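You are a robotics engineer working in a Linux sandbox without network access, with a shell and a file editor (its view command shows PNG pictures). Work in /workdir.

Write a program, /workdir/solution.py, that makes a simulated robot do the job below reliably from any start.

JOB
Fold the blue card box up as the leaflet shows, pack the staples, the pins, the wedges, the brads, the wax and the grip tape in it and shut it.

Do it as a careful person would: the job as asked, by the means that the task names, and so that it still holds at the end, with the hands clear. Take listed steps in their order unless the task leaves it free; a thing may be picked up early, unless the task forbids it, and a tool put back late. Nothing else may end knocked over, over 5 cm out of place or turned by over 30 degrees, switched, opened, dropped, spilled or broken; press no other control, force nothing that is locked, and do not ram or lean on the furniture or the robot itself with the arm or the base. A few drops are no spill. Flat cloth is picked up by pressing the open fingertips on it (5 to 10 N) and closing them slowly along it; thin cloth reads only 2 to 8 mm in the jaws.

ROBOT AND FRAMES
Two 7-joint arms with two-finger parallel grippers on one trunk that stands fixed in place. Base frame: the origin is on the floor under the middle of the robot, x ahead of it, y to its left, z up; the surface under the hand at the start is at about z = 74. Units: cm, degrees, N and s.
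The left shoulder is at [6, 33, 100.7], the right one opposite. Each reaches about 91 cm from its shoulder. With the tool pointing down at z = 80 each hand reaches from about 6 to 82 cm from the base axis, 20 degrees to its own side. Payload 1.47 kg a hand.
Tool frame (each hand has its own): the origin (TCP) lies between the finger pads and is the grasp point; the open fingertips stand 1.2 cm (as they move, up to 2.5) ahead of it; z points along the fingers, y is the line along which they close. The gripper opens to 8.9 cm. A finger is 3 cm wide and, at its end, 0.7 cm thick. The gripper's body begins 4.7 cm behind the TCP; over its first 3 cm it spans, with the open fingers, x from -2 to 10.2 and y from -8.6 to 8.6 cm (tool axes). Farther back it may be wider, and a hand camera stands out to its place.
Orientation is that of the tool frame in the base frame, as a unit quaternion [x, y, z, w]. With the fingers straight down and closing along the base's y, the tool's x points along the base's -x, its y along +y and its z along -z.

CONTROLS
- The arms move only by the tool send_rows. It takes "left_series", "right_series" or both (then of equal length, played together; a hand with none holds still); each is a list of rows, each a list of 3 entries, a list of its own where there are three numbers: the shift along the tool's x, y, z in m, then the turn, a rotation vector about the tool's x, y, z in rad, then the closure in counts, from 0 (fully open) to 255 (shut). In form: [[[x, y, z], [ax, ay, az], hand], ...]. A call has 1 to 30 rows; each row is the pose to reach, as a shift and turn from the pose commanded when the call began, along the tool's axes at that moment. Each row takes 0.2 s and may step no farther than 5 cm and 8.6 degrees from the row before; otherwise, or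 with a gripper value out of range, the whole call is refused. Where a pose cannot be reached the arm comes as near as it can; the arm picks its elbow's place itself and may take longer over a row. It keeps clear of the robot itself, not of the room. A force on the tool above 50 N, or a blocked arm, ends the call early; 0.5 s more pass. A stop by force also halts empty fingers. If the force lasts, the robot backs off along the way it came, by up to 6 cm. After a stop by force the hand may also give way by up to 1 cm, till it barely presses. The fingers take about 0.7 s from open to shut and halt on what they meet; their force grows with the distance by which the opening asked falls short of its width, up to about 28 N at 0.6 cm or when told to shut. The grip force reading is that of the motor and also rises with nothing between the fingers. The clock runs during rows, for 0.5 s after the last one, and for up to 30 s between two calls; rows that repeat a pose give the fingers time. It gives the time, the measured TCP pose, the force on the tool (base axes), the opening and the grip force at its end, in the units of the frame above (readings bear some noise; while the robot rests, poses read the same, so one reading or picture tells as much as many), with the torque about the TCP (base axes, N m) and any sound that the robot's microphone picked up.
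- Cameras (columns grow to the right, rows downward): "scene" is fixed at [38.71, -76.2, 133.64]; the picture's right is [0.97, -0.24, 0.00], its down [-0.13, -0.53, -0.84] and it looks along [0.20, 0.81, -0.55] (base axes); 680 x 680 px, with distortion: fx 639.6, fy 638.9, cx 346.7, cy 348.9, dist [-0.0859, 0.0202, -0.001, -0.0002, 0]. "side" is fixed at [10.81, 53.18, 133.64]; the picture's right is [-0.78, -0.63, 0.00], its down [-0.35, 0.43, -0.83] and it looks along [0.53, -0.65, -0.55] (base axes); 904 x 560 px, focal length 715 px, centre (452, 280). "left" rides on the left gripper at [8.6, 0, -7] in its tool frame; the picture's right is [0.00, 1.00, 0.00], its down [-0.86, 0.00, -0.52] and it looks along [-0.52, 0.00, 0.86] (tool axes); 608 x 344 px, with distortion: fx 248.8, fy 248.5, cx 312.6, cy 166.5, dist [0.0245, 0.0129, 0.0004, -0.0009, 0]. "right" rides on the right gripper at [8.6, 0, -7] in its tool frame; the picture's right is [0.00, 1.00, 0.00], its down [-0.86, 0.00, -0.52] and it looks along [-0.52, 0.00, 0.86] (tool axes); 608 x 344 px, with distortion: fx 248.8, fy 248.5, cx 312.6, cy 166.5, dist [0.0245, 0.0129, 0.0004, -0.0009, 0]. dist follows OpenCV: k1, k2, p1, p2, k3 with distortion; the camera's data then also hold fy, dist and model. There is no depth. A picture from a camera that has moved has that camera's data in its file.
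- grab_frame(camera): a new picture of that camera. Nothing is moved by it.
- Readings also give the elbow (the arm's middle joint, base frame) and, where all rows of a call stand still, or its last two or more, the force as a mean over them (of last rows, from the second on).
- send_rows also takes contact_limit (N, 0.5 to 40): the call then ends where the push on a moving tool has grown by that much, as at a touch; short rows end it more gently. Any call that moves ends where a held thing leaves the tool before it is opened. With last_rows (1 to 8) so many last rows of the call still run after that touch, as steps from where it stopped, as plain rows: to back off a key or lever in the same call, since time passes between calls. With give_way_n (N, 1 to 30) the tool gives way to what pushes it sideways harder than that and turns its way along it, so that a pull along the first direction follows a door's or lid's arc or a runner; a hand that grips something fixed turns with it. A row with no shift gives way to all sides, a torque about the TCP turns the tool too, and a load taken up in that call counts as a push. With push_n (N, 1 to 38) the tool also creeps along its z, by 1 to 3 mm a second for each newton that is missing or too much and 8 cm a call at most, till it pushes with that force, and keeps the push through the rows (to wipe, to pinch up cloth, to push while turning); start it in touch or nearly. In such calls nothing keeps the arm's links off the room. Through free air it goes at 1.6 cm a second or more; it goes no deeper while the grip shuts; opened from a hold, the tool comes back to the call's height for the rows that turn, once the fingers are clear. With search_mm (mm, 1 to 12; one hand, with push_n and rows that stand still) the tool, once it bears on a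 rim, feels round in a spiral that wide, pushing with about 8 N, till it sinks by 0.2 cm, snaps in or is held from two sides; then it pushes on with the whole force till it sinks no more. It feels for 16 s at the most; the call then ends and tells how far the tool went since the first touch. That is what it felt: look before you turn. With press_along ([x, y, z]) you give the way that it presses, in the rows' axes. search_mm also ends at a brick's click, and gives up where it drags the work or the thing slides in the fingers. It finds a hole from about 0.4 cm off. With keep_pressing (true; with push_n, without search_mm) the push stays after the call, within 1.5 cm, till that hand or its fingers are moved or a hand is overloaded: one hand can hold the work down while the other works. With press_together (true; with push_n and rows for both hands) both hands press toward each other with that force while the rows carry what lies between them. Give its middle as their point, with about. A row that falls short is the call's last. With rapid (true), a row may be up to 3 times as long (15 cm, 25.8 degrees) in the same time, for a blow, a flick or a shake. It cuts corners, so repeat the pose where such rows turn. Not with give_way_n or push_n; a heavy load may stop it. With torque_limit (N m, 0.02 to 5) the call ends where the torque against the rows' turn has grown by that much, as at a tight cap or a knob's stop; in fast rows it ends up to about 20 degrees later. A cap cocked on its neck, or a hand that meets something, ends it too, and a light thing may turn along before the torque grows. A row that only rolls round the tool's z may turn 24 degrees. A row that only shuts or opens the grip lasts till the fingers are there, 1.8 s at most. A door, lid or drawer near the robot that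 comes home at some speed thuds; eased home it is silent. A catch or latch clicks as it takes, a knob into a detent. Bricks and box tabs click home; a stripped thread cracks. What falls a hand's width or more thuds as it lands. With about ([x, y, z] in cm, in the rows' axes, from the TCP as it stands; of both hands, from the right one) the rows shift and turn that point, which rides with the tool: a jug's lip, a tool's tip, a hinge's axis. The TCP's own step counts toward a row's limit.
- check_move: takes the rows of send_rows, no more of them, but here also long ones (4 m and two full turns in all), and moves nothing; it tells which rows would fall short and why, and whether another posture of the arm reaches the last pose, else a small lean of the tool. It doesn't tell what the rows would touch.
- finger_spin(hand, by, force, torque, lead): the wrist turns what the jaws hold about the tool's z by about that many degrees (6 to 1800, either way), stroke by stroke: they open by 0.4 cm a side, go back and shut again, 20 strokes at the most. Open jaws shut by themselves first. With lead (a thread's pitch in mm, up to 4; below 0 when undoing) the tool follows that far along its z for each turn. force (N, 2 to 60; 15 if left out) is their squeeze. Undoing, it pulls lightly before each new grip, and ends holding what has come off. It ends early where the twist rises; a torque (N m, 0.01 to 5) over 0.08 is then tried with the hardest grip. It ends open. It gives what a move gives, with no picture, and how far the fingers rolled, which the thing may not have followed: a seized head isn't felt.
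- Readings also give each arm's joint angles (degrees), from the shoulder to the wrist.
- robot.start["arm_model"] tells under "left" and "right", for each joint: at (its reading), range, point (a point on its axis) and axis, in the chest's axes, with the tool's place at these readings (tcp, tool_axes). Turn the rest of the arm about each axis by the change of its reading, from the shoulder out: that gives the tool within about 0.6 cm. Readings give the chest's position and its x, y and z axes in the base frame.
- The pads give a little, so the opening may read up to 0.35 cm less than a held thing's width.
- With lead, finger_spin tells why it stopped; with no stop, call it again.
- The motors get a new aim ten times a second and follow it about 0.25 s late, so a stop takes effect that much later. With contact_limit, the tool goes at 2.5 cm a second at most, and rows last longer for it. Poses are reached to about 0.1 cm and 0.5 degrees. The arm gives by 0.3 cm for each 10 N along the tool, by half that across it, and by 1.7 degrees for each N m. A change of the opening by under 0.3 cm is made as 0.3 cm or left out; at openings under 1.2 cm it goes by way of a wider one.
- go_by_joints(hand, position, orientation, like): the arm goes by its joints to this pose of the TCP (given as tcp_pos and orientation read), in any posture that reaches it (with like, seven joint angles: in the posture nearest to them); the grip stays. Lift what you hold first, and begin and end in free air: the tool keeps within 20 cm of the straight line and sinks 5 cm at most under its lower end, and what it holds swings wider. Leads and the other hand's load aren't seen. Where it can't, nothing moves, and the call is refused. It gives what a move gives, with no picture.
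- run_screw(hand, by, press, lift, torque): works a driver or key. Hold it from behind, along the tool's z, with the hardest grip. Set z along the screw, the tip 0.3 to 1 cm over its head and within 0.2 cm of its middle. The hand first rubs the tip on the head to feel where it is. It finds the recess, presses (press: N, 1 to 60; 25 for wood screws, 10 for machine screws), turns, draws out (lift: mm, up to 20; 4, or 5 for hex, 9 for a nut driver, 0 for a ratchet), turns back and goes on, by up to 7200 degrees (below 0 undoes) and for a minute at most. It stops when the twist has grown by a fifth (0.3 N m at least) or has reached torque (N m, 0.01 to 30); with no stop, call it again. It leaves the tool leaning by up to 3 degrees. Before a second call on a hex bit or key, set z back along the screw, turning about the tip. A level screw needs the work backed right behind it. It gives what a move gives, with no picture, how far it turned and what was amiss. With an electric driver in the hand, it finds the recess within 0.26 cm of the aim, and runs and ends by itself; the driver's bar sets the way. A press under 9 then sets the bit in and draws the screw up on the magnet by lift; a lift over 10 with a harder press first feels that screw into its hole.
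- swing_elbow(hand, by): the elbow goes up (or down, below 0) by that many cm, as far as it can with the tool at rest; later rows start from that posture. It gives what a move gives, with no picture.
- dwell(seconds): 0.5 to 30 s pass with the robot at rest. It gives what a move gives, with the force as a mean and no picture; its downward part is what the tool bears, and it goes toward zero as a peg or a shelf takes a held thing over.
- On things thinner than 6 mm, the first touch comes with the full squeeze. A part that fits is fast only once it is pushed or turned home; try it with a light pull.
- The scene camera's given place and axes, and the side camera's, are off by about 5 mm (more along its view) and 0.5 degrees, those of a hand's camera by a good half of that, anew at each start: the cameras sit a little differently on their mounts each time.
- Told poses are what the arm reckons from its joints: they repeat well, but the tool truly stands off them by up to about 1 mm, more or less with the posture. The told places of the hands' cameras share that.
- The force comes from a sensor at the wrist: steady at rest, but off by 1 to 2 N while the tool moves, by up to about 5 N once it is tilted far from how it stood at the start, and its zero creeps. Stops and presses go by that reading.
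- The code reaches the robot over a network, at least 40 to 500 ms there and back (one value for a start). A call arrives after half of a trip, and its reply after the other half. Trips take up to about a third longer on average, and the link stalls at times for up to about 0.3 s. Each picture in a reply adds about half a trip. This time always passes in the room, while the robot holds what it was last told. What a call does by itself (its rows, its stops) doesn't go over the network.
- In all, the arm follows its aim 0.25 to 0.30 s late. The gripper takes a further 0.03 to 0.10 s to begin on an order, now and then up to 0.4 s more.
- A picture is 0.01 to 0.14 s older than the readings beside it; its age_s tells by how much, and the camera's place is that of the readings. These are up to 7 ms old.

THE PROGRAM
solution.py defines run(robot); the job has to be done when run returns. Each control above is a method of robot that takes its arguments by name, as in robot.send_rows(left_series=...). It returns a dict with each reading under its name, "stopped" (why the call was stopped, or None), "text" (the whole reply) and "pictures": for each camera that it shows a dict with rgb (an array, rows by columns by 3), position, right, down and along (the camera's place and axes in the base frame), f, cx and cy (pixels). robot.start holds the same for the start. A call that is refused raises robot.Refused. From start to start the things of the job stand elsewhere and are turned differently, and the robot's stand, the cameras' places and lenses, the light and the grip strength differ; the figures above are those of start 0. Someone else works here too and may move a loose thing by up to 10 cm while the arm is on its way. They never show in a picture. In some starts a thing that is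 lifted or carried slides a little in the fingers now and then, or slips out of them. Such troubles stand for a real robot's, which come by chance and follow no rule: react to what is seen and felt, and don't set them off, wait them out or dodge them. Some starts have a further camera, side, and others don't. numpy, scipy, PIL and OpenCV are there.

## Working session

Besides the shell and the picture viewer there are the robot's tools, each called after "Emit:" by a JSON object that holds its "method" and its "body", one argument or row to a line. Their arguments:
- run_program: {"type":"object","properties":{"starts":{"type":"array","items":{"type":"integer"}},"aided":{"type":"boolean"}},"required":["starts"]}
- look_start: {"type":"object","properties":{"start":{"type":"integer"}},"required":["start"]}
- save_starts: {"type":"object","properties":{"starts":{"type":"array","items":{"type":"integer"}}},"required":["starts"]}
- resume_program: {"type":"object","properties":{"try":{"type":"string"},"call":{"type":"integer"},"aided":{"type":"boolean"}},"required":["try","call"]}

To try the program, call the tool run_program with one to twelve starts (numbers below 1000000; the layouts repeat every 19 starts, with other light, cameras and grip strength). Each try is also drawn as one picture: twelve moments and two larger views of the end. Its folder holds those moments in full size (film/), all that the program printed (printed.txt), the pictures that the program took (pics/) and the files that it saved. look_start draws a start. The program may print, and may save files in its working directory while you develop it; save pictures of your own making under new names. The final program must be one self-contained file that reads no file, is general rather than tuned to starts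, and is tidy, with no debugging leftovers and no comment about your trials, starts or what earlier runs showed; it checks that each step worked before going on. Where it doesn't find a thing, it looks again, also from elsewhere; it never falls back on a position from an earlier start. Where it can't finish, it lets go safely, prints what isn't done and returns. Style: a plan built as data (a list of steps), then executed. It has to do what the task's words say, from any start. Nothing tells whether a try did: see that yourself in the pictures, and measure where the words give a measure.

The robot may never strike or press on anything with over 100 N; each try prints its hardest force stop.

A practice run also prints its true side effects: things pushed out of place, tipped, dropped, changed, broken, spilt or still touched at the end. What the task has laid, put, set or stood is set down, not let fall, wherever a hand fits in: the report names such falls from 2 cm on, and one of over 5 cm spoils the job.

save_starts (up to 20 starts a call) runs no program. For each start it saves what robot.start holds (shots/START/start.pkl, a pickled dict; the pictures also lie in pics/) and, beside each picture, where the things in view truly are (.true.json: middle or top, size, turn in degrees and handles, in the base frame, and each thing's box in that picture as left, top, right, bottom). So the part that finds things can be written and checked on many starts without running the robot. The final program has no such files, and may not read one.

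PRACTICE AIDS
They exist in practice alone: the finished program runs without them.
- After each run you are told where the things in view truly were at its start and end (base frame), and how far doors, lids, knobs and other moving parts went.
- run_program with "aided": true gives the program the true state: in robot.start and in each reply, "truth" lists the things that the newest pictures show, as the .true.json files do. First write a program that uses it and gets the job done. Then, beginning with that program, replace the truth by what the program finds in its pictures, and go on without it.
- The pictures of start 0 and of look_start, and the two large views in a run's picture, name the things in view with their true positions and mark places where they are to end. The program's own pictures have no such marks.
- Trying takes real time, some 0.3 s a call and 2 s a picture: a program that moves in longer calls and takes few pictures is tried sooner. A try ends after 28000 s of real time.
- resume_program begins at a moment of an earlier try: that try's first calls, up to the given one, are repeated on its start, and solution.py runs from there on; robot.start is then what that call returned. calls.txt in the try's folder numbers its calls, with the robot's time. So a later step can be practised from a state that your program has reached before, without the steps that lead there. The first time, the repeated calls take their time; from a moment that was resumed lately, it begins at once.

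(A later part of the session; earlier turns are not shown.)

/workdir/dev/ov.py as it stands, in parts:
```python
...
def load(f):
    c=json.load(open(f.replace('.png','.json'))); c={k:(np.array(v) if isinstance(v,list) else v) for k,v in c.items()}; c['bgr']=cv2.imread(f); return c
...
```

```bash
cd /workdir; cat src/e_job.py src/f_fold.py
```

```text
# ---------------------------------------------------------------------------- looking and holding

LOCKED_FRONT = ('left side', 'right side', 'left front ear', 'right front ear', 'front wall', 'wall top', 'inner wall')


def watching(side, out=14):
    """Where a hand waits, with its camera on the box."""
    return Key([3, out * side, 17], lean(OUT[side], dv=12 * side))


def raised(key, w):
    return key._replace(at=[*key.at[:2], w])


def on_front_wall(side, w, width, tilt=0):
    """Fingers astride the front wall; `tilt` tips the box up about that wall's foot."""
    c, s = cos_sin(tilt)
    return Key([-7.05 + 0.45 * c - w * s, 3.5 * side, 0.45 * s + w * c], lean(OUT[side], du=-tilt), width)


def on_lid_edge(side, width):
    """Fingers astride the top of the upright lid."""
    return Key([6.9, 4.8 * side, 16.4], lean(OUT[side], dv=30 * side), width)


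class Job:
    """What the steps share: the arms, what has been seen and what is being held."""

    def __init__(self, robot):
        self.robot, self.arms, self.card = robot, Arms(robot), Card()
        self.things = {name: [] for name in THINGS}  # Sightings, the likeliest first.
        self.packed = []
        self.lid_hand = None  # The hand that holds the lid upright.
        self.way_back = None  # The hand that carries a thing, and the keys that set it down again.

    def view(self, camera):
        view = View(self.robot.grab_frame(camera=camera)['pictures'][camera], camera)
        view.remount(self.card.mounts[camera])
        return view

    def views(self, sides=NAME):
        return [self.view(camera) for camera in (*(NAME[side] for side in sides), 'scene')]

    def loose(self):
        """The creases that have been folded and may still swing."""
        locked = LOCKED_FRONT if self.card.state['front wall'] == 90 else ()
        return [name for name in CREASES if self.card.state[name] > 3 and name not in locked]

    def settle(self):
        """Lays the arms' frame on the box as last seen, and tells how far that moved it."""
        state, arms = self.card.state, self.arms
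        corner = arms.origin + arms.axes @ (10 * X)
        before, arms.origin, arms.axes = arms.origin, np.array([state['x'], state['y'], TABLE]), rot(Z, state['yaw'])
        return max(np.linalg.norm(arms.origin - before), np.linalg.norm(arms.origin + arms.axes @ (10 * X) - corner))

    def look(self, creases=()):
        """Stands the free hands back and measures the box; `creases` may have any angle."""
        card, free = self.card, [side for side in NAME if side != self.lid_hand]
        for attempt in range(4):
            self.arms.travel({side: raised(watching(side, 14 + 3 * (attempt // 2)), 17 + 6 * (attempt // 2)) for side in free}, rest=2)
            views, before = self.views(free), dict(card.state)
            for span in (0, 13):
                card.state = dict(before)
                if span:
                    card.search(views, span, 40)
                card.fit(views, [name for name in self.loose() if name not in creases])
                for crease in creases:
                    card.scan(views, crease)
                if card.fit(views, self.loose()) > 0.55:
                    if self.lid_hand or self.settle() < 2.5:
                        return views
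                    break
            else:
                card.state = before
        raise Failed('the box cannot be made out')

    def glance(self, sides=NAME):
        """Makes sure from where the hands are that the box is still where they are going."""
        before = dict(self.card.state)
        views = self.views(sides)
        clear = self.card.fit(views) > 0.4
        moved = max(abs(self.card.state[name] - before[name]) / limit for name, limit in (('x', 0.5), ('y', 0.5), ('yaw', 2)))
        self.card.state = before
        if moved > 1 or not clear:
            raise Failed('the box has been moved')
        return views

    def approach(self, keys, height=11):
        """Brings the hands down to keys just short of the box."""
        self.arms.travel({side: raised(key, max(height, key.at[2])) for side, key in keys.items()})
        if self.arms.move(keys, step=2, rest=3, contact_limit=8):
            raise Failed('something is in the way')
        self.glance()

    def hold_down(self, side, force):
        """Presses the box on the table, and returns a function that lets the frame follow that hand."""
        arms = self.arms
        if not arms.bear(side, force, -1.4):
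            raise Failed('the box is not under the hand')
        offset = arms.origin - arms.pose(side)[0]

        def follow():
            arms.origin = np.array([*(arms.pose(side)[0] + offset)[:2], TABLE])
        return follow

    def pinch(self, side, key, thickness):
        """Closes the fingers on card of this thickness."""
        self.arms.move({side: key}, step=1.5)
        if abs(self.arms.grip(side, 0) - thickness) > 0.25 + 0.1 * thickness:
            raise Failed('the fingers have not closed on the card')

    def lift_off(self, *sides):
        """Opens what is shut on card and takes the hands straight up."""
        for side in sides:
            if self.arms.aim[side][2] < 0.5 and self.arms.width(side) > 0.2:
                self.arms.grip(side, 4, rest=3)
        keys = {side: self.arms.key(side) for side in sides}
        self.arms.move({side: [raised(key, key.at[2] + 2), raised(key, max(12, key.at[2] + 2))] for side, key in keys.items()}, step=2)

    def let_go(self):
        """Sets down what is carried and draws both hands out of the work, along their fingers."""
        arms = self.arms
        if self.way_back:
            (side, keys), self.way_back = self.way_back, None
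            arms.move({side: [raised(arms.key(side), keys[0].at[2]), *keys]}, step=2, contact_limit=6)
            arms.grip(side, arms.aim[side][2] + 1.2)
        self.lid_hand = None
        for side in sorted(NAME, key=lambda side: -arms.tip(side)[2]):
            if arms.aim[side][2] < 0.5 and arms.width(side) > 0.2:
                arms.grip(side, 4, rest=3)
            key = arms.key(side)
            if abs(key.at[1]) < 13 or key.at[2] < 15:
                key = key._replace(at=key.at - 7 * key.turn[:, 2])
                arms.move({side: [key, raised(key, max(key.at[2], 19))]}, step=1.5)

    def note_things(self, views):
        """Keeps what the hands' pictures show of the things that are not yet packed."""
        seen = [(view, sightings(view)) for view in views if view.camera != 'scene']
        for name in THINGS:
            places = [(place.doubt + np.linalg.norm(place.at - view.eye) / 100, place) for view, found in seen
                      for place in found[name] if np.linalg.norm(place.at - self.arms.origin) < 50]
            if places:
                self.things[name] = [place for _, place in sorted(places, key=lambda pair: pair[0])]

    def room(self, points):
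        """How far these points on the table are from the nearest of the things."""
        places = [self.arms.local(found[0].at)[:2] for found in self.things.values() if found]
        return min((np.linalg.norm(place - point) - 2.5 for place in places for point in points), default=99)

    def front_hand(self):
        """The hand whose wrist has more play when it works across the front wall."""
        return min(NAME, key=lambda side: abs(self.arms.wrist_roll(side, on_front_wall(side, 5, 4, 30)) - 180))


# ---------------------------------------------------------------------------- folding

def find_blank(job):
    """Finds the flat blank and the things, and learns from it how the cameras sit on their mounts."""
    arms, card = job.arms, job.card
    sets = [[View(picture, camera) for camera, picture in job.robot.start['pictures'].items() if camera in card.mounts]]
    for side in sorted(NAME, key=lambda side: side * arms.tip(side)[1]):
        arms.unwind(side, Key([-3, 24 * side, 28], FAR))
    for u, v in ((1, 0), (-8, 10), (6, -10)):
        arms.travel({side: Key([u, v + 14 * side, 30], lean(FAR, du=-31)) for side in NAME}, rest=2)
        sets.append(job.views())
        card.search(sets[-1], 20, 60)
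        if card.fit(sets[-1]) > 0.25:
            break
    else:
        raise Failed('the blank is not to be seen')
    job.settle()
    for keys in ({side: Key([0, 15 * side, 19], lean(FAR, du=-25)) for side in NAME}, {side: watching(side) for side in NAME}):
        arms.travel(keys, rest=2)
        sets.append(job.views())
    card.search(sets[-1], 13, 40)
    card.fit(sets[-1])
    now, still = dict(card.state), []
    for views in sets:
        if card.fit(views) > 0.25 and math.hypot(card.state['x'] - now['x'], card.state['y'] - now['y']) < 1.5:
            still += views
        card.state = dict(now)
    if min(card.fit(still, calibrate=True) for _ in range(2)) < 0.5:
        raise Failed('the blank cannot be made out')
    job.settle()
    job.note_things(still)


def fold_side(job, s):
    """One hand holds the floor down; the other peels the side up by its edge, then bends it far over."""
    arms, upright, slanted = job.arms, lean(FAR, dv=6 * s), lean(FAR, dv=30 * s)
    u = max(np.arange(-4, 4.1, 0.5), key=lambda u: min(1, job.room([(u - 1.5, 15 * s), (u + 1.5, 15 * s), (u, 16 * s)])) - 0.01 * abs(u))
    flat = job.card.state[f'{NAME[s]} side'] < 10

    def finger(v, w, turn=slanted):
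        return Key([u, v * s, w], turn, 5, -s)

    def swung(angle, radius, turn=slanted, behind=0.15):
        c, si = cos_sin(angle)
        return finger(8.65 + radius * c + behind * si, radius * si + behind * (1 - c) + 0.05, turn)

    job.approach({s: finger(13.9, 1.0, upright if flat else slanted), -s: Key([u, 0.5 * s, 1.5], lean(FAR, dv=-40 * s))})
    job.hold_down(-s, 28)
    if flat:
        if not arms.bear(s, 4, -0.5):
            raise Failed('the table is not felt beside the blank')
        arms.shift(s, [0, -1.3 * s, 0], step=0.3, rest=2)
        arms.move({s: [swung(angle, 3.95, upright, 0) for angle in range(5, 46, 5)]}, rest=1)
        arms.move({s: [swung(40, 5, upright, 0), swung(25, 5.5, upright, 0)]}, step=0.6)
    arms.move({s: [finger(14, 0.45), finger(12.6, 0.7), finger(11.3, 1.6),
                   *(swung(angle, 3.5) for angle in (*range(50, 131, 10), 135))]}, step=0.6, rest=2)
    job.robot.dwell(seconds=15)
    arms.move({s: [*(swung(angle, 3.5) for angle in (120, 100, 80, 60)), finger(13, 4), finger(13, 8)]})
    job.lift_off(s, -s)


def fold_ear(job, s, end):
    """Pushes the ear at the front (-1) or back (1) end round and pinches it against its side."""
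    arms = job.arms
    gap = 3.05 if end < 0 else 2.35

    def fingers(u, inner, outer, w=1.1):
        return Key([end * u, inner * s, w], FAR, outer - inner, s)

    if end < 0:
        job.approach({s: fingers(12.4, 11.5, 13, 2.3), -s: Key([9.3, -3 * s, 1.3], FAR, 6)})
        job.hold_down(-s, 20)
    else:
        job.approach({s: fingers(12.4, 11.5, 13, 2.3), -s: on_front_wall(-s, 6.5, 4)})
        job.pinch(-s, on_front_wall(-s, 1.5, 4), 0.95)
    arms.move({s: [fingers(12.4, 9.9, 11.5, 1.6), fingers(11.9, 7.5, 11), fingers(10.3, 5.9, 10.5), fingers(8.1, 4.8, 10.5),
                   fingers(6.5, 4.7, 10.3), fingers(5, 4.7, 9.2), fingers(2.2, 4.9, 8.9)]}, step=0.6, rest=1)
    arms.move({s: fingers(2.2, 8.85 - gap, 8.85)}, step=0.5, rest=8)
    arms.move({s: [fingers(3, 4.5, 10), fingers(4.5, 2, 10), fingers(4.5, 2, 10, 3)]}, step=0.7)
    job.lift_off(s)
    arms.travel({s: raised(fingers(4.5, 12, 14), 14)})
    job.lift_off(-s)


def across(side, u, w, slant, width, finger):
    """The near (-1) or the far (1) finger of a hand that closes along u and leans toward the robot."""
    return Key([u, 0, w], lean(OUT[side], du=-slant), width, finger * side)


def floor_holder(side):
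    return Key([5, 0.5 * side, 1.7], lean(FAR, du=15), 6)


def fold_front_wall(job):
    """Curls the inner wall up by its edge, which lets a finger under it to push the wall up."""
    arms, s = job.arms, job.front_hand()

    def edge(angle, radius):
        c, si = cos_sin(angle)
        return across(s, -11.75 - radius * c, 0.05 + radius * si, 6, 5, -1)

    def under(u, w):
        return across(s, u, w, 35, 5, -1)

    def face(angle, radius=3.6):
        c, si = cos_sin(angle)
        return under(-6.9 - radius * c - 0.15 * si, 0.15 + radius * si - 0.15 * c)

    job.approach({s: raised(edge(0, 5.55), 1.0), -s: floor_holder(-s)})
    follow = job.hold_down(-s, 20)
    if not arms.bear(s, 4, -0.45):
        # The edge is at the table's own: with the card drawn out over that, the finger has room.
        arms.shift(s, [-1.5, 0, 0.2])
        arms.shift(-s, [-1.5, 0, 0], step=0.3, rest=3)
    follow()
    arms.move({s: raised(edge(0, 4.55), arms.key(s, -s).at[2])}, step=0.3, rest=2)
    arms.move({s: [edge(angle, 4.55 + angle / 300) for angle in range(5, 76, 5)]}, rest=1)
    arms.move({s: [edge(62, 5.2), edge(45, 5.6), edge(28, 6.2), under(-17.8, 0.5)]}, step=0.6)
    follow()
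    arms.move({s: [under(-12.3, 0.5), under(-11.5, 0.9), face(25, 4.2), face(40, 3.8), *map(face, range(55, 96, 10))]}, step=0.5, rest=3)
    arms.move({s: [face(70), face(45), under(-12, 2.5), under(-15, 4), under(-16, 10)]})
    job.lift_off(s, -s)


def fold_inner_wall(job):
    """Rolls the inner wall over the ears, pinches it upright and presses its tabs into their slots."""
    arms, s = job.arms, job.front_hand()
    job.approach({s: across(s, -15, 6.9, 45, 4, 1), -s: floor_holder(-s)}, height=13)
    follow = job.hold_down(-s, 20)
    follow()
    arms.move({s: [across(s, u, w, 45, 4, 1) for u, w in ((-12.5, 6.9), (-10.3, 8), (-8, 8.5), (-5.9, 8.3))]}, step=0.5, rest=1)
    for keys in (((-4.6, 6.9, 40, 3.9), (-4.2, 5.4, 27, 3.7)), ((-4.2, 4, 12, 3.1), (-4.3, 2.9, 0, 2.8)),
                 ((-2.9, 1.5, 0, 4.2), (-2.9, 0.7, 0, 4.2)), ((-4.5, 0.7, 0, 2.6), (-5.5, 0.7, 0, 1.6))):
        follow()
        arms.move({s: [across(s, *key, 1) for key in keys]}, step=0.35, rest=2)
    job.pinch(s, across(s, -6.6, 0.7, 0, 1.6, 0), 0.95)
    arms.grip(s, 1.3)
    arms.grip(s, 4)
    arms.move({s: [across(s, -6.6, 8, 0, 4, 0), across(s, -6.5, 8, 0, 0, 0), across(s, -6.5, 5.8, 0, 0, 0)]}, step=1.5, rest=4)
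    pressed = arms.bear(s, 32, 3.4)
    job.lift_off(s, -s)
    if not pressed:
        raise Failed('the front wall is not under the fingers')


def behind_lid(angle, up, v, behind, tilt=0):
    """A point behind the straight back wall and lid at this angle to the table, `up` cm from their crease."""
    (c, s), (ct, st) = cos_sin(angle), cos_sin(tilt)
    return np.array([-7.05 + 13.95 * ct - 0.15 * st + (up + 4.8) * c + behind * s, v,
                     13.95 * st + 0.15 * ct + (up + 4.8) * s - behind * c])


def raise_lid(job, s):
    """The other hand tips the box up by its front, so that hand s gets under the lid and swings it up."""
    arms, state = job.arms, job.card.state
    rest, tilt = state['back wall'], 18 if state['back wall'] < 18 else 0
    v = s * (6.2 + 3.95 * max(0, cos_sin(state[f'{NAME[s]} wing'])[0]))

    def finger(angle, behind, slant, width, tilt=0, v=v):
        return Key(behind_lid(angle, 6.5, v, behind, tilt), lean(OUT[s], dv=slant * s), width, s, -1.5)

    job.approach({-s: on_front_wall(-s, 6.5, 4)})
    job.pinch(-s, on_front_wall(-s, 1.5, 4), 0.95)
    start = finger(rest + tilt, 3.3, 40, 7, tilt)
    arms.travel({-s: [on_front_wall(-s, 1.5, 0, t) for t in np.linspace(0, tilt, 7)],
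                 s: [watching(s, 17), start._replace(at=[start.at[0], 17 * s, 14])]})
    arms.move({s: [start._replace(at=start.at + [0, 4.5 * s, 0]), start]}, rest=1)
    shares = np.linspace(0, 1, 12)
    arms.move({-s: [on_front_wall(-s, 1.5, 0, tilt * (1 - t)) for t in shares],
               s: [finger(50 * t + (rest + tilt) * (1 - t), 2.5 - 1.3 * t, 40 + 10 * t, 7, tilt * (1 - t)) for t in shares]}, step=3, rest=1)
    arms.move({s: [finger(50 + 47 * t, 1.2 - 1.05 * t, 50, 7 - 2.2 * t) for t in shares]}, rest=8)
    arms.move({s: [Key([7, v - 0.65 * s, 14.5], lean(OUT[s], dv=40 * s), 4.8, s, -1.5),
                   Key([7, 7.5 * s, 17], lean(OUT[s], dv=30 * s), 4.8, s, -1.5),
                   Key([7, 4.8 * s, 16.4], lean(OUT[s], dv=30 * s), 4.8, s)]}, rest=1)
    arms.move({s: on_lid_edge(s, 0)._replace(finger=s)}, step=0.3, rest=6)
    job.pinch(s, on_lid_edge(s, 0), 0.4)
    job.lid_hand = s
    job.lift_off(-s)


def leave_lid(job, s):
    job.arms.grip(s, 4, rest=3)
    job.arms.move({s: [on_lid_edge(s, 4)._replace(at=at) for at in ([6.9, 9 * s, 23.5], [6.9, 15 * s, 22])]}, step=2)


def hold_lid(job, s):
    """Sees to it that hand s is the one that holds the lid upright."""
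    if job.lid_hand is None:
        raise_lid(job, s)
    elif job.lid_hand != s:
        job.arms.travel({s: [on_lid_edge(s, 4)._replace(at=at) for at in ([6.9, 15 * s, 22], [6.9, 9 * s, 23.5])]})
        job.pinch(s, on_lid_edge(s, 4), 0.4)
        job.lid_hand = s
        leave_lid(job, -s)


def fold_back_wall(job):
    hold_lid(job, job.lid_hand or -job.front_hand())


def fold_wing(job):
    """Sweeps a wing in, the one beside the free hand first, and pinches it against the lid."""
    arms, state = job.arms, job.card.state
    s = -job.lid_hand if job.lid_hand else job.front_hand()
    s = s if state[f'{NAME[s]} wing'] < 78 else -s
    hold_lid(job, -s)
    turn = lean(OUT[s], dv=60 * s)

    def finger(u, v, width, w=12.45):
        return Key([u, v * s, w], turn, width, -s, -1.5)

    def swept(angle):
        c, si = cos_sin(angle)
        radius, behind = np.interp(angle, (80, 110), (3, 3.5)), 0.7 * abs(c) - 0.45
        return finger(6.9 - radius * si + behind * c, 8.15 + radius * c + behind * si, 0)

    arms.travel({s: [finger(4, 16, 0, 17.5), finger(10, 15, 0), finger(10, 11.15, 0)]})
    arms.move({s: [*map(swept, range(0, 136, 9))]}, step=0.5, rest=2)
    arms.move({s: [*map(swept, (110, 90, 70)), finger(4, 11.5, 0), finger(4.1, 11.5, 3.6)]}, rest=3)
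    arms.move({s: [finger(4.1, 7.5, 3.6), finger(4.2, 6.5, 3.1), finger(4.4, 4.3, 2.7), finger(5.55, 4.3, 1.5)]}, step=0.4, rest=8)
    arms.move({s: [finger(3.5, 4.3, 4), finger(1.5, 5.5, 6.5)]}, step=0.6, rest=1)
    arms.move({s: finger(1.5, 14, 6.5, 16.5)}, step=2)
    return {f'{NAME[s]} wing': (91, 78, 115)}


def fold_tuck(job):
    """Takes the tuck in the fingers and turns it over while the lid sinks back."""
    arms = job.arms
    s = job.lid_hand or -job.front_hand()
    hold_lid(job, s)

    def on_tuck(angle, fold, width=0, out=1.5, finger=0):
        swing = rot(Y, 90 - angle - fold)
        return Key(behind_lid(angle, 12.75, 0, 0) + swing @ [0, 3.5 * s, out], swing @ lean(OUT[s], dv=30 * s), width, finger)

    arms.travel({-s: [on_front_wall(-s, 16, 4)._replace(at=[-6.6, -10 * s, 16]), on_front_wall(-s, 7, 4)]})
    job.pinch(-s, on_front_wall(-s, 1.5, 4), 0.95)
    arms.move({s: [on_lid_edge(s, 1.8)._replace(finger=s), on_tuck(90, 0, 1.8, finger=s)]}, step=0.5, rest=1)
    arms.move({s: on_tuck(90, 0)}, step=0.4, rest=4)
    job.pinch(s, on_tuck(90, 0), 0.4)
    arms.move({s: [on_tuck(90 - 38 * t, 105 * t) for t in np.linspace(0, 1, 16)]}, rest=2)
    arms.move({s: [on_tuck(52, fold) for fold in range(96, 59, -9)]}, rest=1)
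    arms.grip(s, 4, rest=3)
    job.lid_hand = None
    away = on_tuck(52, 60, 4, 7)
    arms.move({s: [away, away._replace(at=[12, 17 * s, 22])]}, step=1.5)
    job.lift_off(-s)
```

```bash
cd /workdir; cat src/g_pack.py; cat dev/mock.py; ls dev runs | head -100
```

```text
# ---------------------------------------------------------------------------- packing and shutting

# Balls that fill the hand: their middles in the tool's frame and their radii.
HAND_BALLS = np.array([(0, 3.6, 0, 1.7), (0, -3.6, 0, 1.7), (0, 5.6, -3.7, 2), (0, -5.6, -3.7, 2),
                       (0, 0, -8, 5.3), (8.5, 0, -8, 2.8), (-4, 0, -10, 2.8)])
SEARCH = ((-2, 17, 22), (12, 20, 27), (-12, 14, 24), (4, 27, 26))


def plan_grasp(job, name, place):
    """The hand and key that take a thing with most room to the box and to what stands behind it."""
    arms, at = job.arms, job.arms.local(place.at)
    card = np.vstack([RIMS[panel] @ turn.T + shift for panel, (turn, shift) in panel_frames(job.card.state).items()])
    yaw = place.yaw - job.card.state['yaw']
    others = [arms.local(found[0].at) for other, found in job.things.items() if found and other != name and other not in job.packed]

    def cost(choice):
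        side, key = choice
        origin, turn, _ = arms.tool(key)
        balls = origin + HAND_BALLS[:, :3] @ turn.T
        room = min((np.linalg.norm(balls[:, None] - card, axis=2) - HAND_BALLS[:, 3:]).min(),
                   *(np.linalg.norm(arms.local(balls[:2]) - other, axis=1).min() - 3.5 for other in others), 1.5)
        roll = abs(arms.wrist_roll(side, key) - 180)
        return (-4 * room + 0.5 * max(0, balls[5, 0] - 66) + 0.005 * roll + 2 * max(0, roll - 158)
                + 20 * max(0, 1.5 - arms.spare_reach(side, key)) + 10 * max(0, -side * at[1]))

    turns = [(angle, 0) for angle in range(0, 360, 15)] if THINGS[name].patch != 'white' else [
        (yaw + half + off, 0.5 * abs(off)) for half in (0, 180) for off in (0, -8, 8, -16, 16)]
    choices = [((side, Key([*at[:2], 0.9], rot(Z, angle) @ FAR, THINGS[name].width + 2.4)), extra) for side in NAME for angle, extra in turns]
    return min(choices, key=lambda pair: cost(pair[0]) + pair[1])[0]


def beside_box(key, side, w):
    """The key over which a hand passes between a thing and the box without meeting the lid."""
    u, v, _ = key.at
    return key._replace(at=[np.clip(u, -14, 2), side * 17 if u > -12 else np.clip(v, -17, 17), w])


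def hover_over(job, name, place):
    """Follows a sighting up from close by.  Returns the hand and its grasp, or None if nothing is there."""
    arms = job.arms
    s, key = plan_grasp(job, name, place)
    arms.travel({s: [beside_box(key, s, 17), raised(key, 17)], -s: watching(-s, 21)})
    for w in (9, 4, 4, 4):
        if arms.move({s: raised(key, w)}, step=2, rest=3, contact_limit=8):
            raise Failed(f'something is in the way to the {name}')
        view = job.view(NAME[s])
        near = [found for found in sightings(view)[name] if found.doubt < 1.1 and np.linalg.norm(found.at - place.at) < 12]
        if not near:
            break
        place = min(near, key=lambda found: found.doubt)
        job.things[name] = [place]
        (hand, new), old = plan_grasp(job, name, place), key
        if hand != s or np.linalg.norm(np.subtract(new.at, old.at)) > 3:
            break
        key = new if THINGS[name].patch == 'white' and np.trace(new.turn.T @ old.turn) > 2.5 else old._replace(at=new.at)
        if w == 4 and np.linalg.norm(np.subtract(new.at, old.at)) < 0.7:
            return s, key
    key = arms.key(s)
    arms.travel({s: [raised(key, 17), beside_box(key, s, 17)]})
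    return None


def find(job, name):
    """Hovers over a thing, looking for it from several places if it is not where it was seen."""
    for post in (None, *SEARCH):
        if post:
            u, v, w = post
            job.arms.travel({side: watching(side, 18) for side in NAME})
            job.arms.travel({side: Key([u, v * side, w], lean(FAR, du=-31)) for side in NAME}, rest=2)
            job.note_things([job.view(camera) for camera in NAME.values()])
        for _ in range(2):
            grasp = job.things[name] and hover_over(job, name, job.things[name].pop(0))
            if grasp:
                return grasp
    raise Failed(f'the {name} cannot be found')


def pack(job, name):
    """Takes a thing by its sides and sets it down in its slot on the box's floor."""
    arms, thing = job.arms, THINGS[name]
    s, key = find(job, name)
    arms.move({s: raised(key, 3)}, rest=1)
    if arms.move({s: key}, step=0.5, rest=1, contact_limit=5):
        raise Failed(f'the fingers do not get round the {name}')
    key = key._replace(width=thing.width - 0.5)
    if abs(arms.grip(s, key.width) - thing.width) > 0.3:
        arms.grip(s, thing.width + 2)
        raise Failed(f'the {name} is not in the fingers')

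    def check_hold():
        if arms.width(s) < thing.width - 0.35:
            job.way_back, job.things[name] = None, []
            raise Failed(f'the {name} has slipped out')

    way = [raised(key, 4.2), beside_box(key, s, 4.2), beside_box(key, s, 7.2)]
    over = Key([*thing.slot, 7.2], FAR, key.width)
    job.way_back = s, [way[0], key]
    arms.move({s: way}, step=2.5)
    job.way_back = s, [*reversed(way), key]
    check_hold()
    arms.move({s: [way[-1]._replace(turn=FAR), over]}, step=2.5, rest=3)
    check_hold()
    view = job.glance()[0 if s == LEFT else 1]
    offsets = [arms.local(found.at) - over.at for found in sightings(view, 6.3)[name]]
    off = min((offset[0] for offset in offsets if abs(offset[1]) < 1), key=abs, default=0)
    down = over._replace(at=[thing.slot[0] - np.clip(off, -1.2, 1.2), thing.slot[1], 3.6])
    arms.move({s: [raised(down, 7.2), down]}, step=1.5, rest=2, contact_limit=5)
    arms.move({s: raised(down, 0.6)}, step=0.3, rest=1, contact_limit=3)
    check_hold()
    if arms.tip(s)[2] > 2.3:
        raise Failed(f'the {name} does not get down to the floor')
    job.way_back = None
    arms.grip(s, thing.width + 0.5)
    arms.move({s: raised(arms.key(s), 4.5)}, step=1.5)
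    arms.move({s: raised(arms.key(s), 9)._replace(width=7)}, step=2, rest=3)
    lying = [found for found in sightings(job.view(NAME[s]), 0.3)[name] if np.linalg.norm(arms.local(found.at)[:2] - thing.slot) < 1.5]
    arms.travel({s: raised(arms.key(s), 14)})
    if not lying:
        job.things[name] = []
        raise Failed(f'the {name} is not seen in its place')
    job.packed.append(name)


def on_lid(angle, up, behind):
    """A point behind the lid while that leans forward by `angle` from the upright back wall."""
    c, s = cos_sin(angle)
    return 6.9 - up * s + behind * c, 4.95 + up * c + behind * s


def shut_lid(job):
    """One hand brings the lid over; the other backs the front wall, then guides the tuck in behind it."""
    arms, state = job.arms, job.card.state
    rest = min(state['back wall'], 80)

    def lifter(s, angle, back=0.0, v=4):
        share = (90 - angle) / (90 - rest)
        at = behind_lid(angle, 12.75, v * s, 0) + [0.15 + back + 0.3 * share, 0, -1.2]
        return Key(at, lean(FAR, du=-10 * share, dv=35 * s), 0, 0, -1.5)

    s = max(NAME, key=lambda side: arms.spare_reach(side, lifter(side, rest, 2)))

    def pusher(angle, up, force=2, slant=0):
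        share = max(0, 1 - angle / 35)
        u, w = on_lid(angle, up, 0.15 - force / 20)
        return Key([u, 4 * s * share, w], lean(FAR, du=slant, dv=35 * s * share), 0, 0, -1.5)

    def fence(u, w, slant=8):
        return Key([u, 0, w], lean(NEAR, du=-slant), 5, 0, -1.5)

    arms.travel({s: [raised(lifter(s, rest, 2, 17)._replace(at=[5, 17 * s, 17]), 17), lifter(s, rest, 2, 15)],
                 -s: [Key([-14, -10 * s, 14], OUT[-s], 5), fence(-12, 10, 30), fence(-9.5, 4, 30)]}, rest=2)
    job.glance()
    arms.move({s: lifter(s, rest, 2)}, step=1.5)
    arms.move({-s: fence(-7.1, 4, 30)}, step=0.5)
    arms.move({s: [lifter(s, angle) for angle in np.linspace(rest, 90, 11)]}, rest=1)
    arms.move({s: [pusher(angle, 11.4 - angle / 35) for angle in range(0, 36, 5)]}, rest=1)
    arms.move({s: [pusher(42, 8, 2.5), pusher(48, 5.5, 4, 10), pusher(55, 5, 4, 10), pusher(60, 5, 4, 10)]}, step=0.5, rest=1)
    arms.move({-s: [fence(-10, 4, 30), fence(-10, 7.5)]})
    arms.move({-s: [fence(-7.5, 7.3), fence(-6.5, 6.5), fence(-5.6, 6.1)]}, step=0.3, rest=1)
    arms.move({s: [pusher(angle, 5, 7, 10) for angle in (62, 64, 66, 68)],
               -s: [fence(-5.6, w) for w in (5.95, 5.8, 5.65, 5.5)]}, rest=2)
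    arms.move({s: [pusher(angle, 5, 8, 10) for angle in (71, 74, 77)]}, step=0.2, rest=3)
    arms.move({-s: [fence(-7, 5.7), fence(-11, 6.5)]}, step=0.5)
    arms.move({s: [pusher(angle, 5, 6, 90 - angle) for angle in (80, 84, 88, 90)]}, step=0.2, rest=2)
    arms.travel({-s: [fence(-12, 12), Key([-10, -14 * s, 17], OUT[-s])]})
    arms.move({s: [Key([3, 0, 7], FAR), Key([-4, 0, 7], FAR), Key([-4, 0, 5.9], FAR)]}, rest=3)
    arms.bear(s, 8, 4.2)
    job.robot.dwell(seconds=10)
    job.lift_off(s)


# ---------------------------------------------------------------------------- the plan

# `folds` gives for creases the angle at which the step should leave them, and the least and most that will do.
Step = namedtuple('Step', 'title action details folds', defaults=((), {}))
SQUARE = (90, 80, 100)

PLAN = [
    Step('find the blank', find_blank),
    *(Step(f'fold the {NAME[s]} side up', fold_side, (s,), {f'{NAME[s]} side': (78, 66, 100)}) for s in NAME),
    *(Step(f'fold the {NAME[s]} front ear in', fold_ear, (s, -1), {f'{NAME[s]} front ear': (88, 65, 121)}) for s in NAME),
    Step('fold the front wall up', fold_front_wall, (), {'front wall': (42, 28, 70), 'wall top': (20, 0, 70)}),
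    Step('fold the inner wall in', fold_inner_wall, (), dict.fromkeys(LOCKED_FRONT, SQUARE)),
    *(Step(f'fold the {NAME[s]} back ear in', fold_ear, (s, 1), {f'{NAME[s]} back ear': (90, 65, 121)}) for s in NAME),
    Step('fold the back wall up', fold_back_wall, (), {'back wall': (82, 70, 100), 'lid': (8, -10, 25)}),
    Step('fold one wing in', fold_wing),
    Step('fold the other wing in', fold_wing),
    Step('fold the tuck in', fold_tuck, (), {'back wall': (46, 25, 75), 'lid': (0, -15, 25), 'tuck': (54, 36, 100)}),
    *(Step(f'pack the {name}', pack, (name,)) for name in THINGS),
    Step('shut the lid', shut_lid, (), {'back wall': (88, 83, 96), 'lid': (90, 84, 99), 'tuck': (90, 70, 121)}),
]


def perform(job, step):
    """Does a step and checks it by looking."""
    folds = {**step.folds, **(step.action(job, *step.details) or {})}
    state = job.card.state
    state.update({crease: aim for crease, (aim, _, _) in folds.items()})
    job.look(folds)
    for crease, (_, least, most) in folds.items():
        if not least <= job.card.state[crease] <= most:
            raise Failed(f'the {crease} is at {job.card.state[crease]:.0f} degrees')
    if 'inner wall' in folds:
        job.card.state.update(dict.fromkeys(LOCKED_FRONT, 90))


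def run(robot):
    job = Job(robot)
    for number, step in enumerate(PLAN):
        for _ in range(4):
            try:
                perform(job, step)
                break
            except (Failed, robot.Refused) as trouble:
                print(f'Trouble in "{step.title}": {trouble}')
            try:
                job.let_go()
                if number:
                    job.look(step.folds)
            except (Failed, robot.Refused) as trouble:
                print(f'Trouble in standing back: {trouble}')
        else:
            print('Not done:', '; '.join(step.title for step in PLAN[number:]))
            return
    print('The box is folded, packed and shut.')
import pickle,glob,json,sys,os
for f in sorted(glob.glob('/workdir/src/[a-z]_*.py')): exec(open(f).read())
from scipy.spatial import cKDTree
G={}; exec(open('/workdir/dev/geo.py').read(),G)
def truth(k):
    T={}
    for f in glob.glob(f'/workdir/shots/{k}/pics/*.true.json'):
        J=json.load(open(f)); J=J if isinstance(J,list) else J['things']
        for t in J: T[t['name']]=t
    return T
class R:
    Refused=KeyError
    def dwell(s,**k): pass
cloud={}
def pts(aim):
    w=round(aim[2]*2)/2
    if w not in cloud: cloud[w]=np.vstack(list(G['gripper'](w).values()))[::7]
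    return cloud[w]@aim[1].T+aim[0]
def play(self,paths,limits):
    for i in range(len(next(iter(paths.values())))):
        for s,p in paths.items():
            a,b=self.aim[s],p[i]; self.aim[s]=b
            if np.linalg.norm(a[0]-b[0])>4.95 or np.degrees(np.linalg.norm(rotvec(a[1].T@b[1])))>8.5: LOG['bad']=LOG.get('bad',0)+1
            k=self.key(s); LOG['reach']=min(LOG.get('reach',99),self.spare_reach(s,k)); LOG['roll']=max(LOG.get('roll',0),abs(self.wrist_roll(s,k)-180))
        if i%3==0: LOG['gap']=min(LOG.get('gap',99),cKDTree(pts(self.aim[1])).query(pts(self.aim[-1]),distance_upper_bound=8)[0].min())
        LOG['rows']=LOG.get('rows',0)+1
    return False
Arms.play=play; Arms.pose=lambda s,side:s.aim[side][:2] if hasattr(s,'aim') else (np.array([45.,20*side,104]),FAR)
Arms.width=lambda s,side:(s.aim[side][2]+.5*(2<s.aim[side][2]<3.6) if hasattr(s,'aim') else 0); Arms.bear=lambda s,side,f,low:(s.move({side:raised(s.key(side),low+.5)}),True)[1]
Job.glance=lambda s,sides=NAME:[None]*3; Job.view=lambda s,c:None
Job.pinch=lambda s,side,key,t:(s.arms.move({side:key}),s.arms.grip(side,0))
Job.look=lambda s,c=():s.arms.travel({side:watching(side) for side in NAME if side!=s.lid_hand})
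for k in map(int,sys.argv[1:]) if sys.argv[1:] else range(19):
    T=truth(k); r=R(); r.start=pickle.load(open(f'/workdir/shots/{k}/start.pkl','rb')); job=Job(r); b=T['blue card box']
    job.card.state.update(x=b['centre'][0],y=b['centre'][1],yaw=b['yaw']+90); job.settle(); LOG={}
    TH={n:[Sighting(0,np.array(T[n]['centre'])+[0,0,.9],T[n]['yaw'])] if n in T else [] for n in THINGS}; job.things={n:list(v) for n,v in TH.items()}
    sightings=lambda v,level=0:TH if level==0 else {n:[Sighting(0,job.arms.origin+job.arms.axes@[*t.slot,2],0)] for n,t in THINGS.items()}
    job.look(); out=[]; rows=0
    for st in PLAN[1:]:
        LOG={}
        if st.action is pack and not TH[st.details[0]]: continue
        try: perform(job,st)
        except Failed as e: out.append(f'{st.title}: {e}'); continue
        rows+=LOG['rows']
        bad=[f'{n}={LOG[n]:.0f}' for n,c in(('bad','bad' in LOG),('reach',LOG['reach']<2.5),('roll',LOG['roll']>168),('gap',LOG['gap']<(2.5 if k==17 else 1))) if c]
        if bad: out.append(st.title[5:].replace('the ','')+':'+','.join(bad))
    print(k,rows,' | '.join(out),flush=True)
dev:
e1.py
e10.py
e11.py
e12.py
e13.py
e14.py
e2.py
e3.py
e4.py
e5.py
e6.py
e7.py
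e8.py
e9.py
geo.py
kin.py
lab.py
lay.py
lib0.py
mk
mock.py
ov.py
prim.py
reach.py
sheet.py
t1.py
t2.py
vis0.py

runs:
002_start0
003_start17
004_start0
005_start17
006_start17
007_start17
008_start17
009_start17
010_start17
011_start17
012_start17
013_start17
014_start17
015_start17
016_start17
017_start17
018_start17
019_start17
020_start17
021_start17
022_start17
023_start17
024_start17
025_start17
026_start17
027_start17
028_start17
029_start17
030_start17
031_start17
032_start17
033_start0
033_start10
033_start11
033_start13
033_start14
033_start18
033_start3
033_start8
```

```bash
cd /workdir; cat dev/sheet.py; cat dev/t1.py | head -60; ls runs/032_start17 runs/032_start17/* | head -60
```

```text
import sys,glob,cv2,numpy as np
d=sorted(glob.glob('/workdir/runs/*'))[-1] if len(sys.argv)<2 or sys.argv[1]=='-' else glob.glob(f'/workdir/runs/{sys.argv[1]}*')[0]
fs=sorted(glob.glob(d+'/v[0-9]*.png'))
if len(sys.argv)>2: fs=[d+'/v%03d.png'%int(a) for a in sys.argv[2:]]
import os
ims=[cv2.imread(f) for f in fs if os.path.exists(f)][:16]; n=min(4,len(ims))
while len(ims)%n: ims.append(0*ims[0])
cv2.imwrite('/tmp/m.png',np.vstack([np.hstack(ims[i:i+n]) for i in range(0,len(ims),n)]))
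import pickle,glob,time,sys
for f in('a_base','b_rig','c_card'): exec(open(f'/workdir/src/{f}.py').read())
def draw(card,v):
    im=np.ascontiguousarray(v.rgb[:,:,::-1].astype(np.uint8)); fr=panel_frames(card.state)
    for o in outlines(fr,v): cv2.polylines(im,[np.round(o*8).astype(np.int32)],True,(0,255,255),1,cv2.LINE_AA,3)
    n,no,e,_=find_edges(fr,v,4)
    for p in e: cv2.circle(im,tuple(np.round(p).astype(int)),1,(0,0,255),-1)
    return im
if __name__=='__main__':
  for d in sorted(glob.glob('/workdir/runs/033*')):
    pics,T=pickle.load(open(d+'/pics.pkl','rb')); b=[t for t in T if t['name']=='blue card box'][0]
    V=[[View(P[n],n) for n in('left','right')] for P in pics]
    c=Card(); t0=time.time(); c.search(V[1],20,60); t1=time.time()
    err=lambda:np.round([c.state['x']-b['centre'][0],c.state['y']-b['centre'][1],c.state['yaw']-b['yaw']-90],2)
    print(d[-7:],'search',err(),round(t1-t0,1),end=' ')
    for vs in V: q=c.fit(vs); print(err(),round(q,2),end=' ')
    t0=time.time(); q=c.fit(sum(V[:3],[]),calibrate=True); print('\n  cal',err(),round(q,2),round(time.time()-t0,1),np.round(list(c.mounts.values()),2).tolist())
    print('  ',end='')
    for vs in V:
        for v in vs: q=c.fit([v]); print(err(),end=' ')
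    print()
runs/032_start17/calls.txt
runs/032_start17/film.png
runs/032_start17/printed.txt
runs/032_start17/solution.py
runs/032_start17/state.pkl
runs/032_start17/v001.png
runs/032_start17/v002.png
runs/032_start17/v003.png
runs/032_start17/v004.png
runs/032_start17/v005.png
runs/032_start17/v006.png
runs/032_start17/v007.png
runs/032_start17/v008.png
runs/032_start17/v009.png
runs/032_start17/v010.png
runs/032_start17/v011.png
runs/032_start17/v012.png
runs/032_start17/v013.png
runs/032_start17/v014.png
runs/032_start17/v015.png
runs/032_start17/v016.png
runs/032_start17/v017.png
runs/032_start17/v018.png
runs/032_start17/v019.png
runs/032_start17/v020.png

runs/032_start17:
calls.txt
film
film.png
pics
printed.txt
solution.py
state.pkl
v001.png
v002.png
v003.png
v004.png
v005.png
v006.png
v007.png
v008.png
v009.png
v010.png
v011.png
v012.png
v013.png
v014.png
v015.png
v016.png
v017.png
v018.png
v019.png
v020.png

runs/032_start17/film:
00_537s.png
01_546s.png
02_556s.png
03_559s.png
```

View /workdir/start0/pics/000_scene.png

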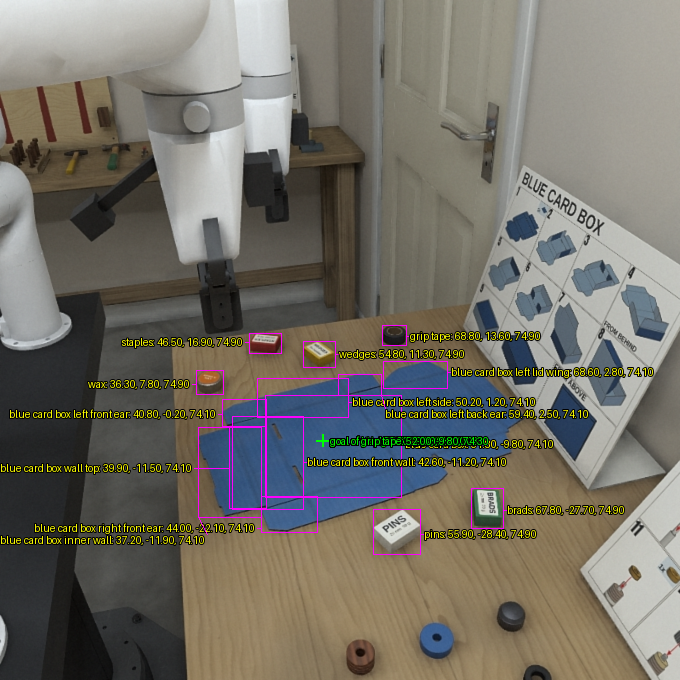

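```bash
cd /workdir; cat dev/mk; grep -n "state.pkl\|def save\|def load" -A6 dev/prim.py dev/e14.py | head -80; head -20 runs/032_start17/calls.txt; cat runs/032_start17/printed.txt | head -30; python3 -c "
import json,glob
J=json.load(open('/workdir/shots/17/pics/000_scene.true.json')); print(json.dumps(J)[:3000])"
```

```text
cat /workdir/dev/{lib0,kin,vis0,lab,prim}.py /workdir/dev/$1 > /workdir/solution.py
1 4.1 s go_by_joints
2 8.2 s go_by_joints
3 10.9 s send_rows
4 13.4 s send_rows
5 15.7 s send_rows
6 18.6 s send_rows
7 25.3 s send_rows
8 27.4 s send_rows
9 43.0 s dwell
10 46.5 s send_rows
11 49.2 s send_rows
12 49.4 s grab_frame
13 52.0 s send_rows
14 54.5 s send_rows
15 56.8 s send_rows
16 59.7 s send_rows
17 66.4 s send_rows
18 68.5 s send_rows
19 84.2 s dwell
20 87.7 s send_rows
resumed 538.6 538.6
[1]  t=539 llw=91 rlw=91 (array([0., 0.]), 0, 0)
 l tip [-7.1   0.03  3.89] cmd [-7.1 -0.   4. ] F [-0.9  0.   0.2] w 5.0  
[2] behind t=546 lf=54 rlw=91 (array([0., 0.]), 0, 0)
 r tip [ 7.05 -3.98 16.53] cmd [ 7.05 -4.   16.5 ] F [ 1.2 -0.7  1. ] w 0.0  
 l tip [-7.05  0.06  3.88] cmd [-7.1 -0.   4. ] F [-0.6  0.4 -0.1] w 5.0  
[3] up t=552 l=6 lf=54 rlw=91 (array([0., 0.]), 0, 0)
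 r tip [ 0.96 -0.   13.53] cmd [ 0.98  0.   13.5 ] F [ 1.1 -0.7  1.2] w 0.0  
 l tip [-7.05  0.07  3.88] cmd [-7.1 -0.   4. ] F [-0.4  0.2 -0.3] w 5.0  
[4] 35 t=556 l=35 lf=54 rlw=91 (array([0. , 0.1]), 0, 0)
 r tip [ 3.13 -0.01  8.34] cmd [3.15 0.   8.26] F [ 1.4 -0.2  3.2] w 0.0  
 l tip [-7.04  0.07  3.88] cmd [-7.1 -0.   4. ] F [-0.3  0.3 -0.1] w 5.0  
[5] 48 t=559 bw=90 l=49 lf=53 wt=87 (array([0.1, 0.1]), 0, 0)
 r tip [4.57 0.03 6.22] cmd [ 4.61 -0.    5.98] F [-0.2 -0.2  5.8] w 0.0  
 l tip [-7.05  0.06  3.88] cmd [-7.1 -0.   4. ] F [-0.2  0.3  0. ] w 5.0  
[6] 60 t=562 bw=90 l=64 lf=53 wt=87 (array([0. , 0.1]), 0, 0)
 r tip [4.58 0.03 6.17] cmd [ 4.61 -0.    5.98] F [0.3 0.1 4.6] w 0.0  
[7] fence t=565 bw=90 l=65 lf=53 wt=87 (array([0. , 0.1]), 0, 0)
 r tip [4.69 0.05 6.25] cmd [ 4.61 -0.    5.98] F [ 1.8 -0.3  5.5] w 0.0  
 l tip [-7.48  0.01  7.17] cmd [-7.5 -0.   7.3] F [-1.8  0.8 -0.1] w 5.0  
[8] push t=568 bw=90 l=63 lf=66 wt=87 (array([0. , 0.1]), 0, 0)
 r tip [4.72 0.04 6.27] cmd [ 4.61 -0.    5.98] F [1.8 0.  5.8] w 0.0  
 l tip [-6.44  0.02  6.37] cmd [-6.5  0.   6.5] F [-2.   0.3 -0.1] w 5.0  
[9] push t=570 bw=90 l=62 lf=85 wt=87 (array([0. , 0.1]), 0, 0)
 r tip [4.7  0.04 6.21] cmd [ 4.61 -0.    5.98] F [2.1 0.2 4.9] w 0.0  
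 l tip [-5.47  0.    5.47] cmd [-5.5  0.   5.6] F [-2.3  1.2  0.1] w 5.0  
[10] push t=572 bw=90 l=64 lf=101 wt=87 (array([0. , 0.1]), 0, 0)
 r tip [4.4  0.   6.19] cmd [ 3.91 -0.    5.56] F [6.3 0.1 8.4] w 0.0  
 l tip [-5.52 -0.04  5.45] cmd [-5.5  0.   5.6] F [-2.5  0.2 -1. ] w 5.0  
[11] down68 t=574 bw=91 l=63 lf=105 wt=87 (array([-0.2,  0. ]), 0, 0)
{"time_s": 0.0, "things": [{"name": "blue card box", "centre": [43.6, 0.2, 74.1], "size": [17.3, 13.8, 0.3], "yaw": -88.0, "tilt": 0, "foot_top_z": [74.0, 74.3], "box": [264, 365, 371, 448]}, {"name": "staples", "centre": [39.2, 21.8, 74.9], "size": [4.6, 3.2, 1.8], "yaw": -104.0, "tilt": 0, "foot_top_z": [74.0, 75.8], "box": [267, 316, 289, 338]}, {"name": "blue card box inside", "top": [43.8, 0.2, 74.3], "size": [14.6, 10.1], "yaw": -88.0}, {"name": "pins", "centre": [71.4, -16.6, 74.9], "size": [4.6, 3.2, 1.8], "yaw": -67.0, "tilt": 0, "foot_top_z": [74.0, 75.8], "box": [514, 439, 558, 478]}, {"name": "wedges", "centre": [31.6, 24.2, 74.9], "size": [4.6, 3.2, 1.8], "yaw": -45.0, "tilt": 0, "foot_top_z": [74.0, 75.8], "box": [220, 312, 251, 334]}, {"name": "brads", "centre": [56.2, -18.8, 74.9], "size": [4.6, 3.2, 1.8], "yaw": 31.0, "tilt": 0, "foot_top_z": [74.0, 75.8], "box": [405, 462, 450, 502]}, {"name": "wax", "centre": [47.7, -22.3, 74.9], "size": [4.0, 4.0, 1.8], "yaw": -1.0, "tilt": 0, "foot_top_z": [74.0, 75.8], "box": [348, 493, 382, 528]}, {"name": "grip tape", "centre": [46.8, 25.9, 74.9], "size": [4.0, 4.0, 1.8], "yaw": -151.0, "tilt": 0, "foot_top_z": [74.0, 75.8], "box": [308, 303, 329, 322]}, {"name": "blue card box left back ear", "centre": [52.5, 11.5, 74.1], "handles": [[54.6, 10.6, 74.1]], "moves": "turns", "axis": [0.03, -1.0, 0.0], "pivot": [49.8, 11.5, 74.1], "now": 0.0, "shut_open": [90.0, 0.0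], "box": [343, 348, 381, 365]}, {"name": "blue card box left lid wing", "centre": [61.7, 10.8, 74.1], "handles": [[62.8, 12.2, 74.1]], "moves": "turns", "axis": [1.0, 0.03, 0.0], "pivot": [61.5, 9.0, 74.1], "now": 0.0, "shut_open": [90.0, 0.0], "box": [383, 345, 451, 363]}, {"name": "blue card box right side", "centre": [44.0, -10.9, 74.1], "moves": "turns", "axis": [-1.0, -0.03, 0.0], "pivot": [43.9, -8.5, 74.1], "now": 0.0, "shut_open": [90.0, 0.0], "box": [273, 435, 376, 472]}, {"name": "blue card box left side", "centre": [43.3, 11.3, 74.1], "moves": "turns", "axis": [1.0, 0.03, 0.0], "pivot": [43.3, 8.8, 74.1], "now": 0.0, "shut_open": [90.0, 0.0], "box": [264, 349, 348, 373]}, {"name": "blue card box right front ear", "centre": [34.5, -11.2, 74.1], "handles": [[32.2, -10.8, 74.1]], "moves": "turns", "axis": [-0.03, 1.0, 0.0], "pivot": [37.4, -11.1, 74.1], "now": -0.0, "shut_open": [90.0, 0.0], "box": [229, 447, 277, 474]}, {"name": "blue card box right back ear", "centre": [53.2, -10.6, 74.1], "handles": [[55.3, -10.1, 74.1]], "moves": "turns", "axis": [0.03, -1.0, 0.0], "pivot": [50.5, -10.7, 74.1], "now": 0.0, "shut_open": [90.0, 0.0], "box": [369, 432, 414, 459]}, {"name": "blue card box lid", "centre": [61.7, 0.8, 74.1], "moves": "turns", "axis": [0.03, -1.0, 0.0], "pivot": [55.3, 0.6, 74.1], "now": -0.0, "shut_open": [90.0, 0.0], "box": [380, 356, 490, 430]}, {"name": "blue card box back wall", "centre": [52.9, 0.5, 74.1], "moves": "turns", "axis": [0.03, -1.0, 0.0], "pivot": [50.5, 0.4, 74.1], "now": -0.0, "shut_open":
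```

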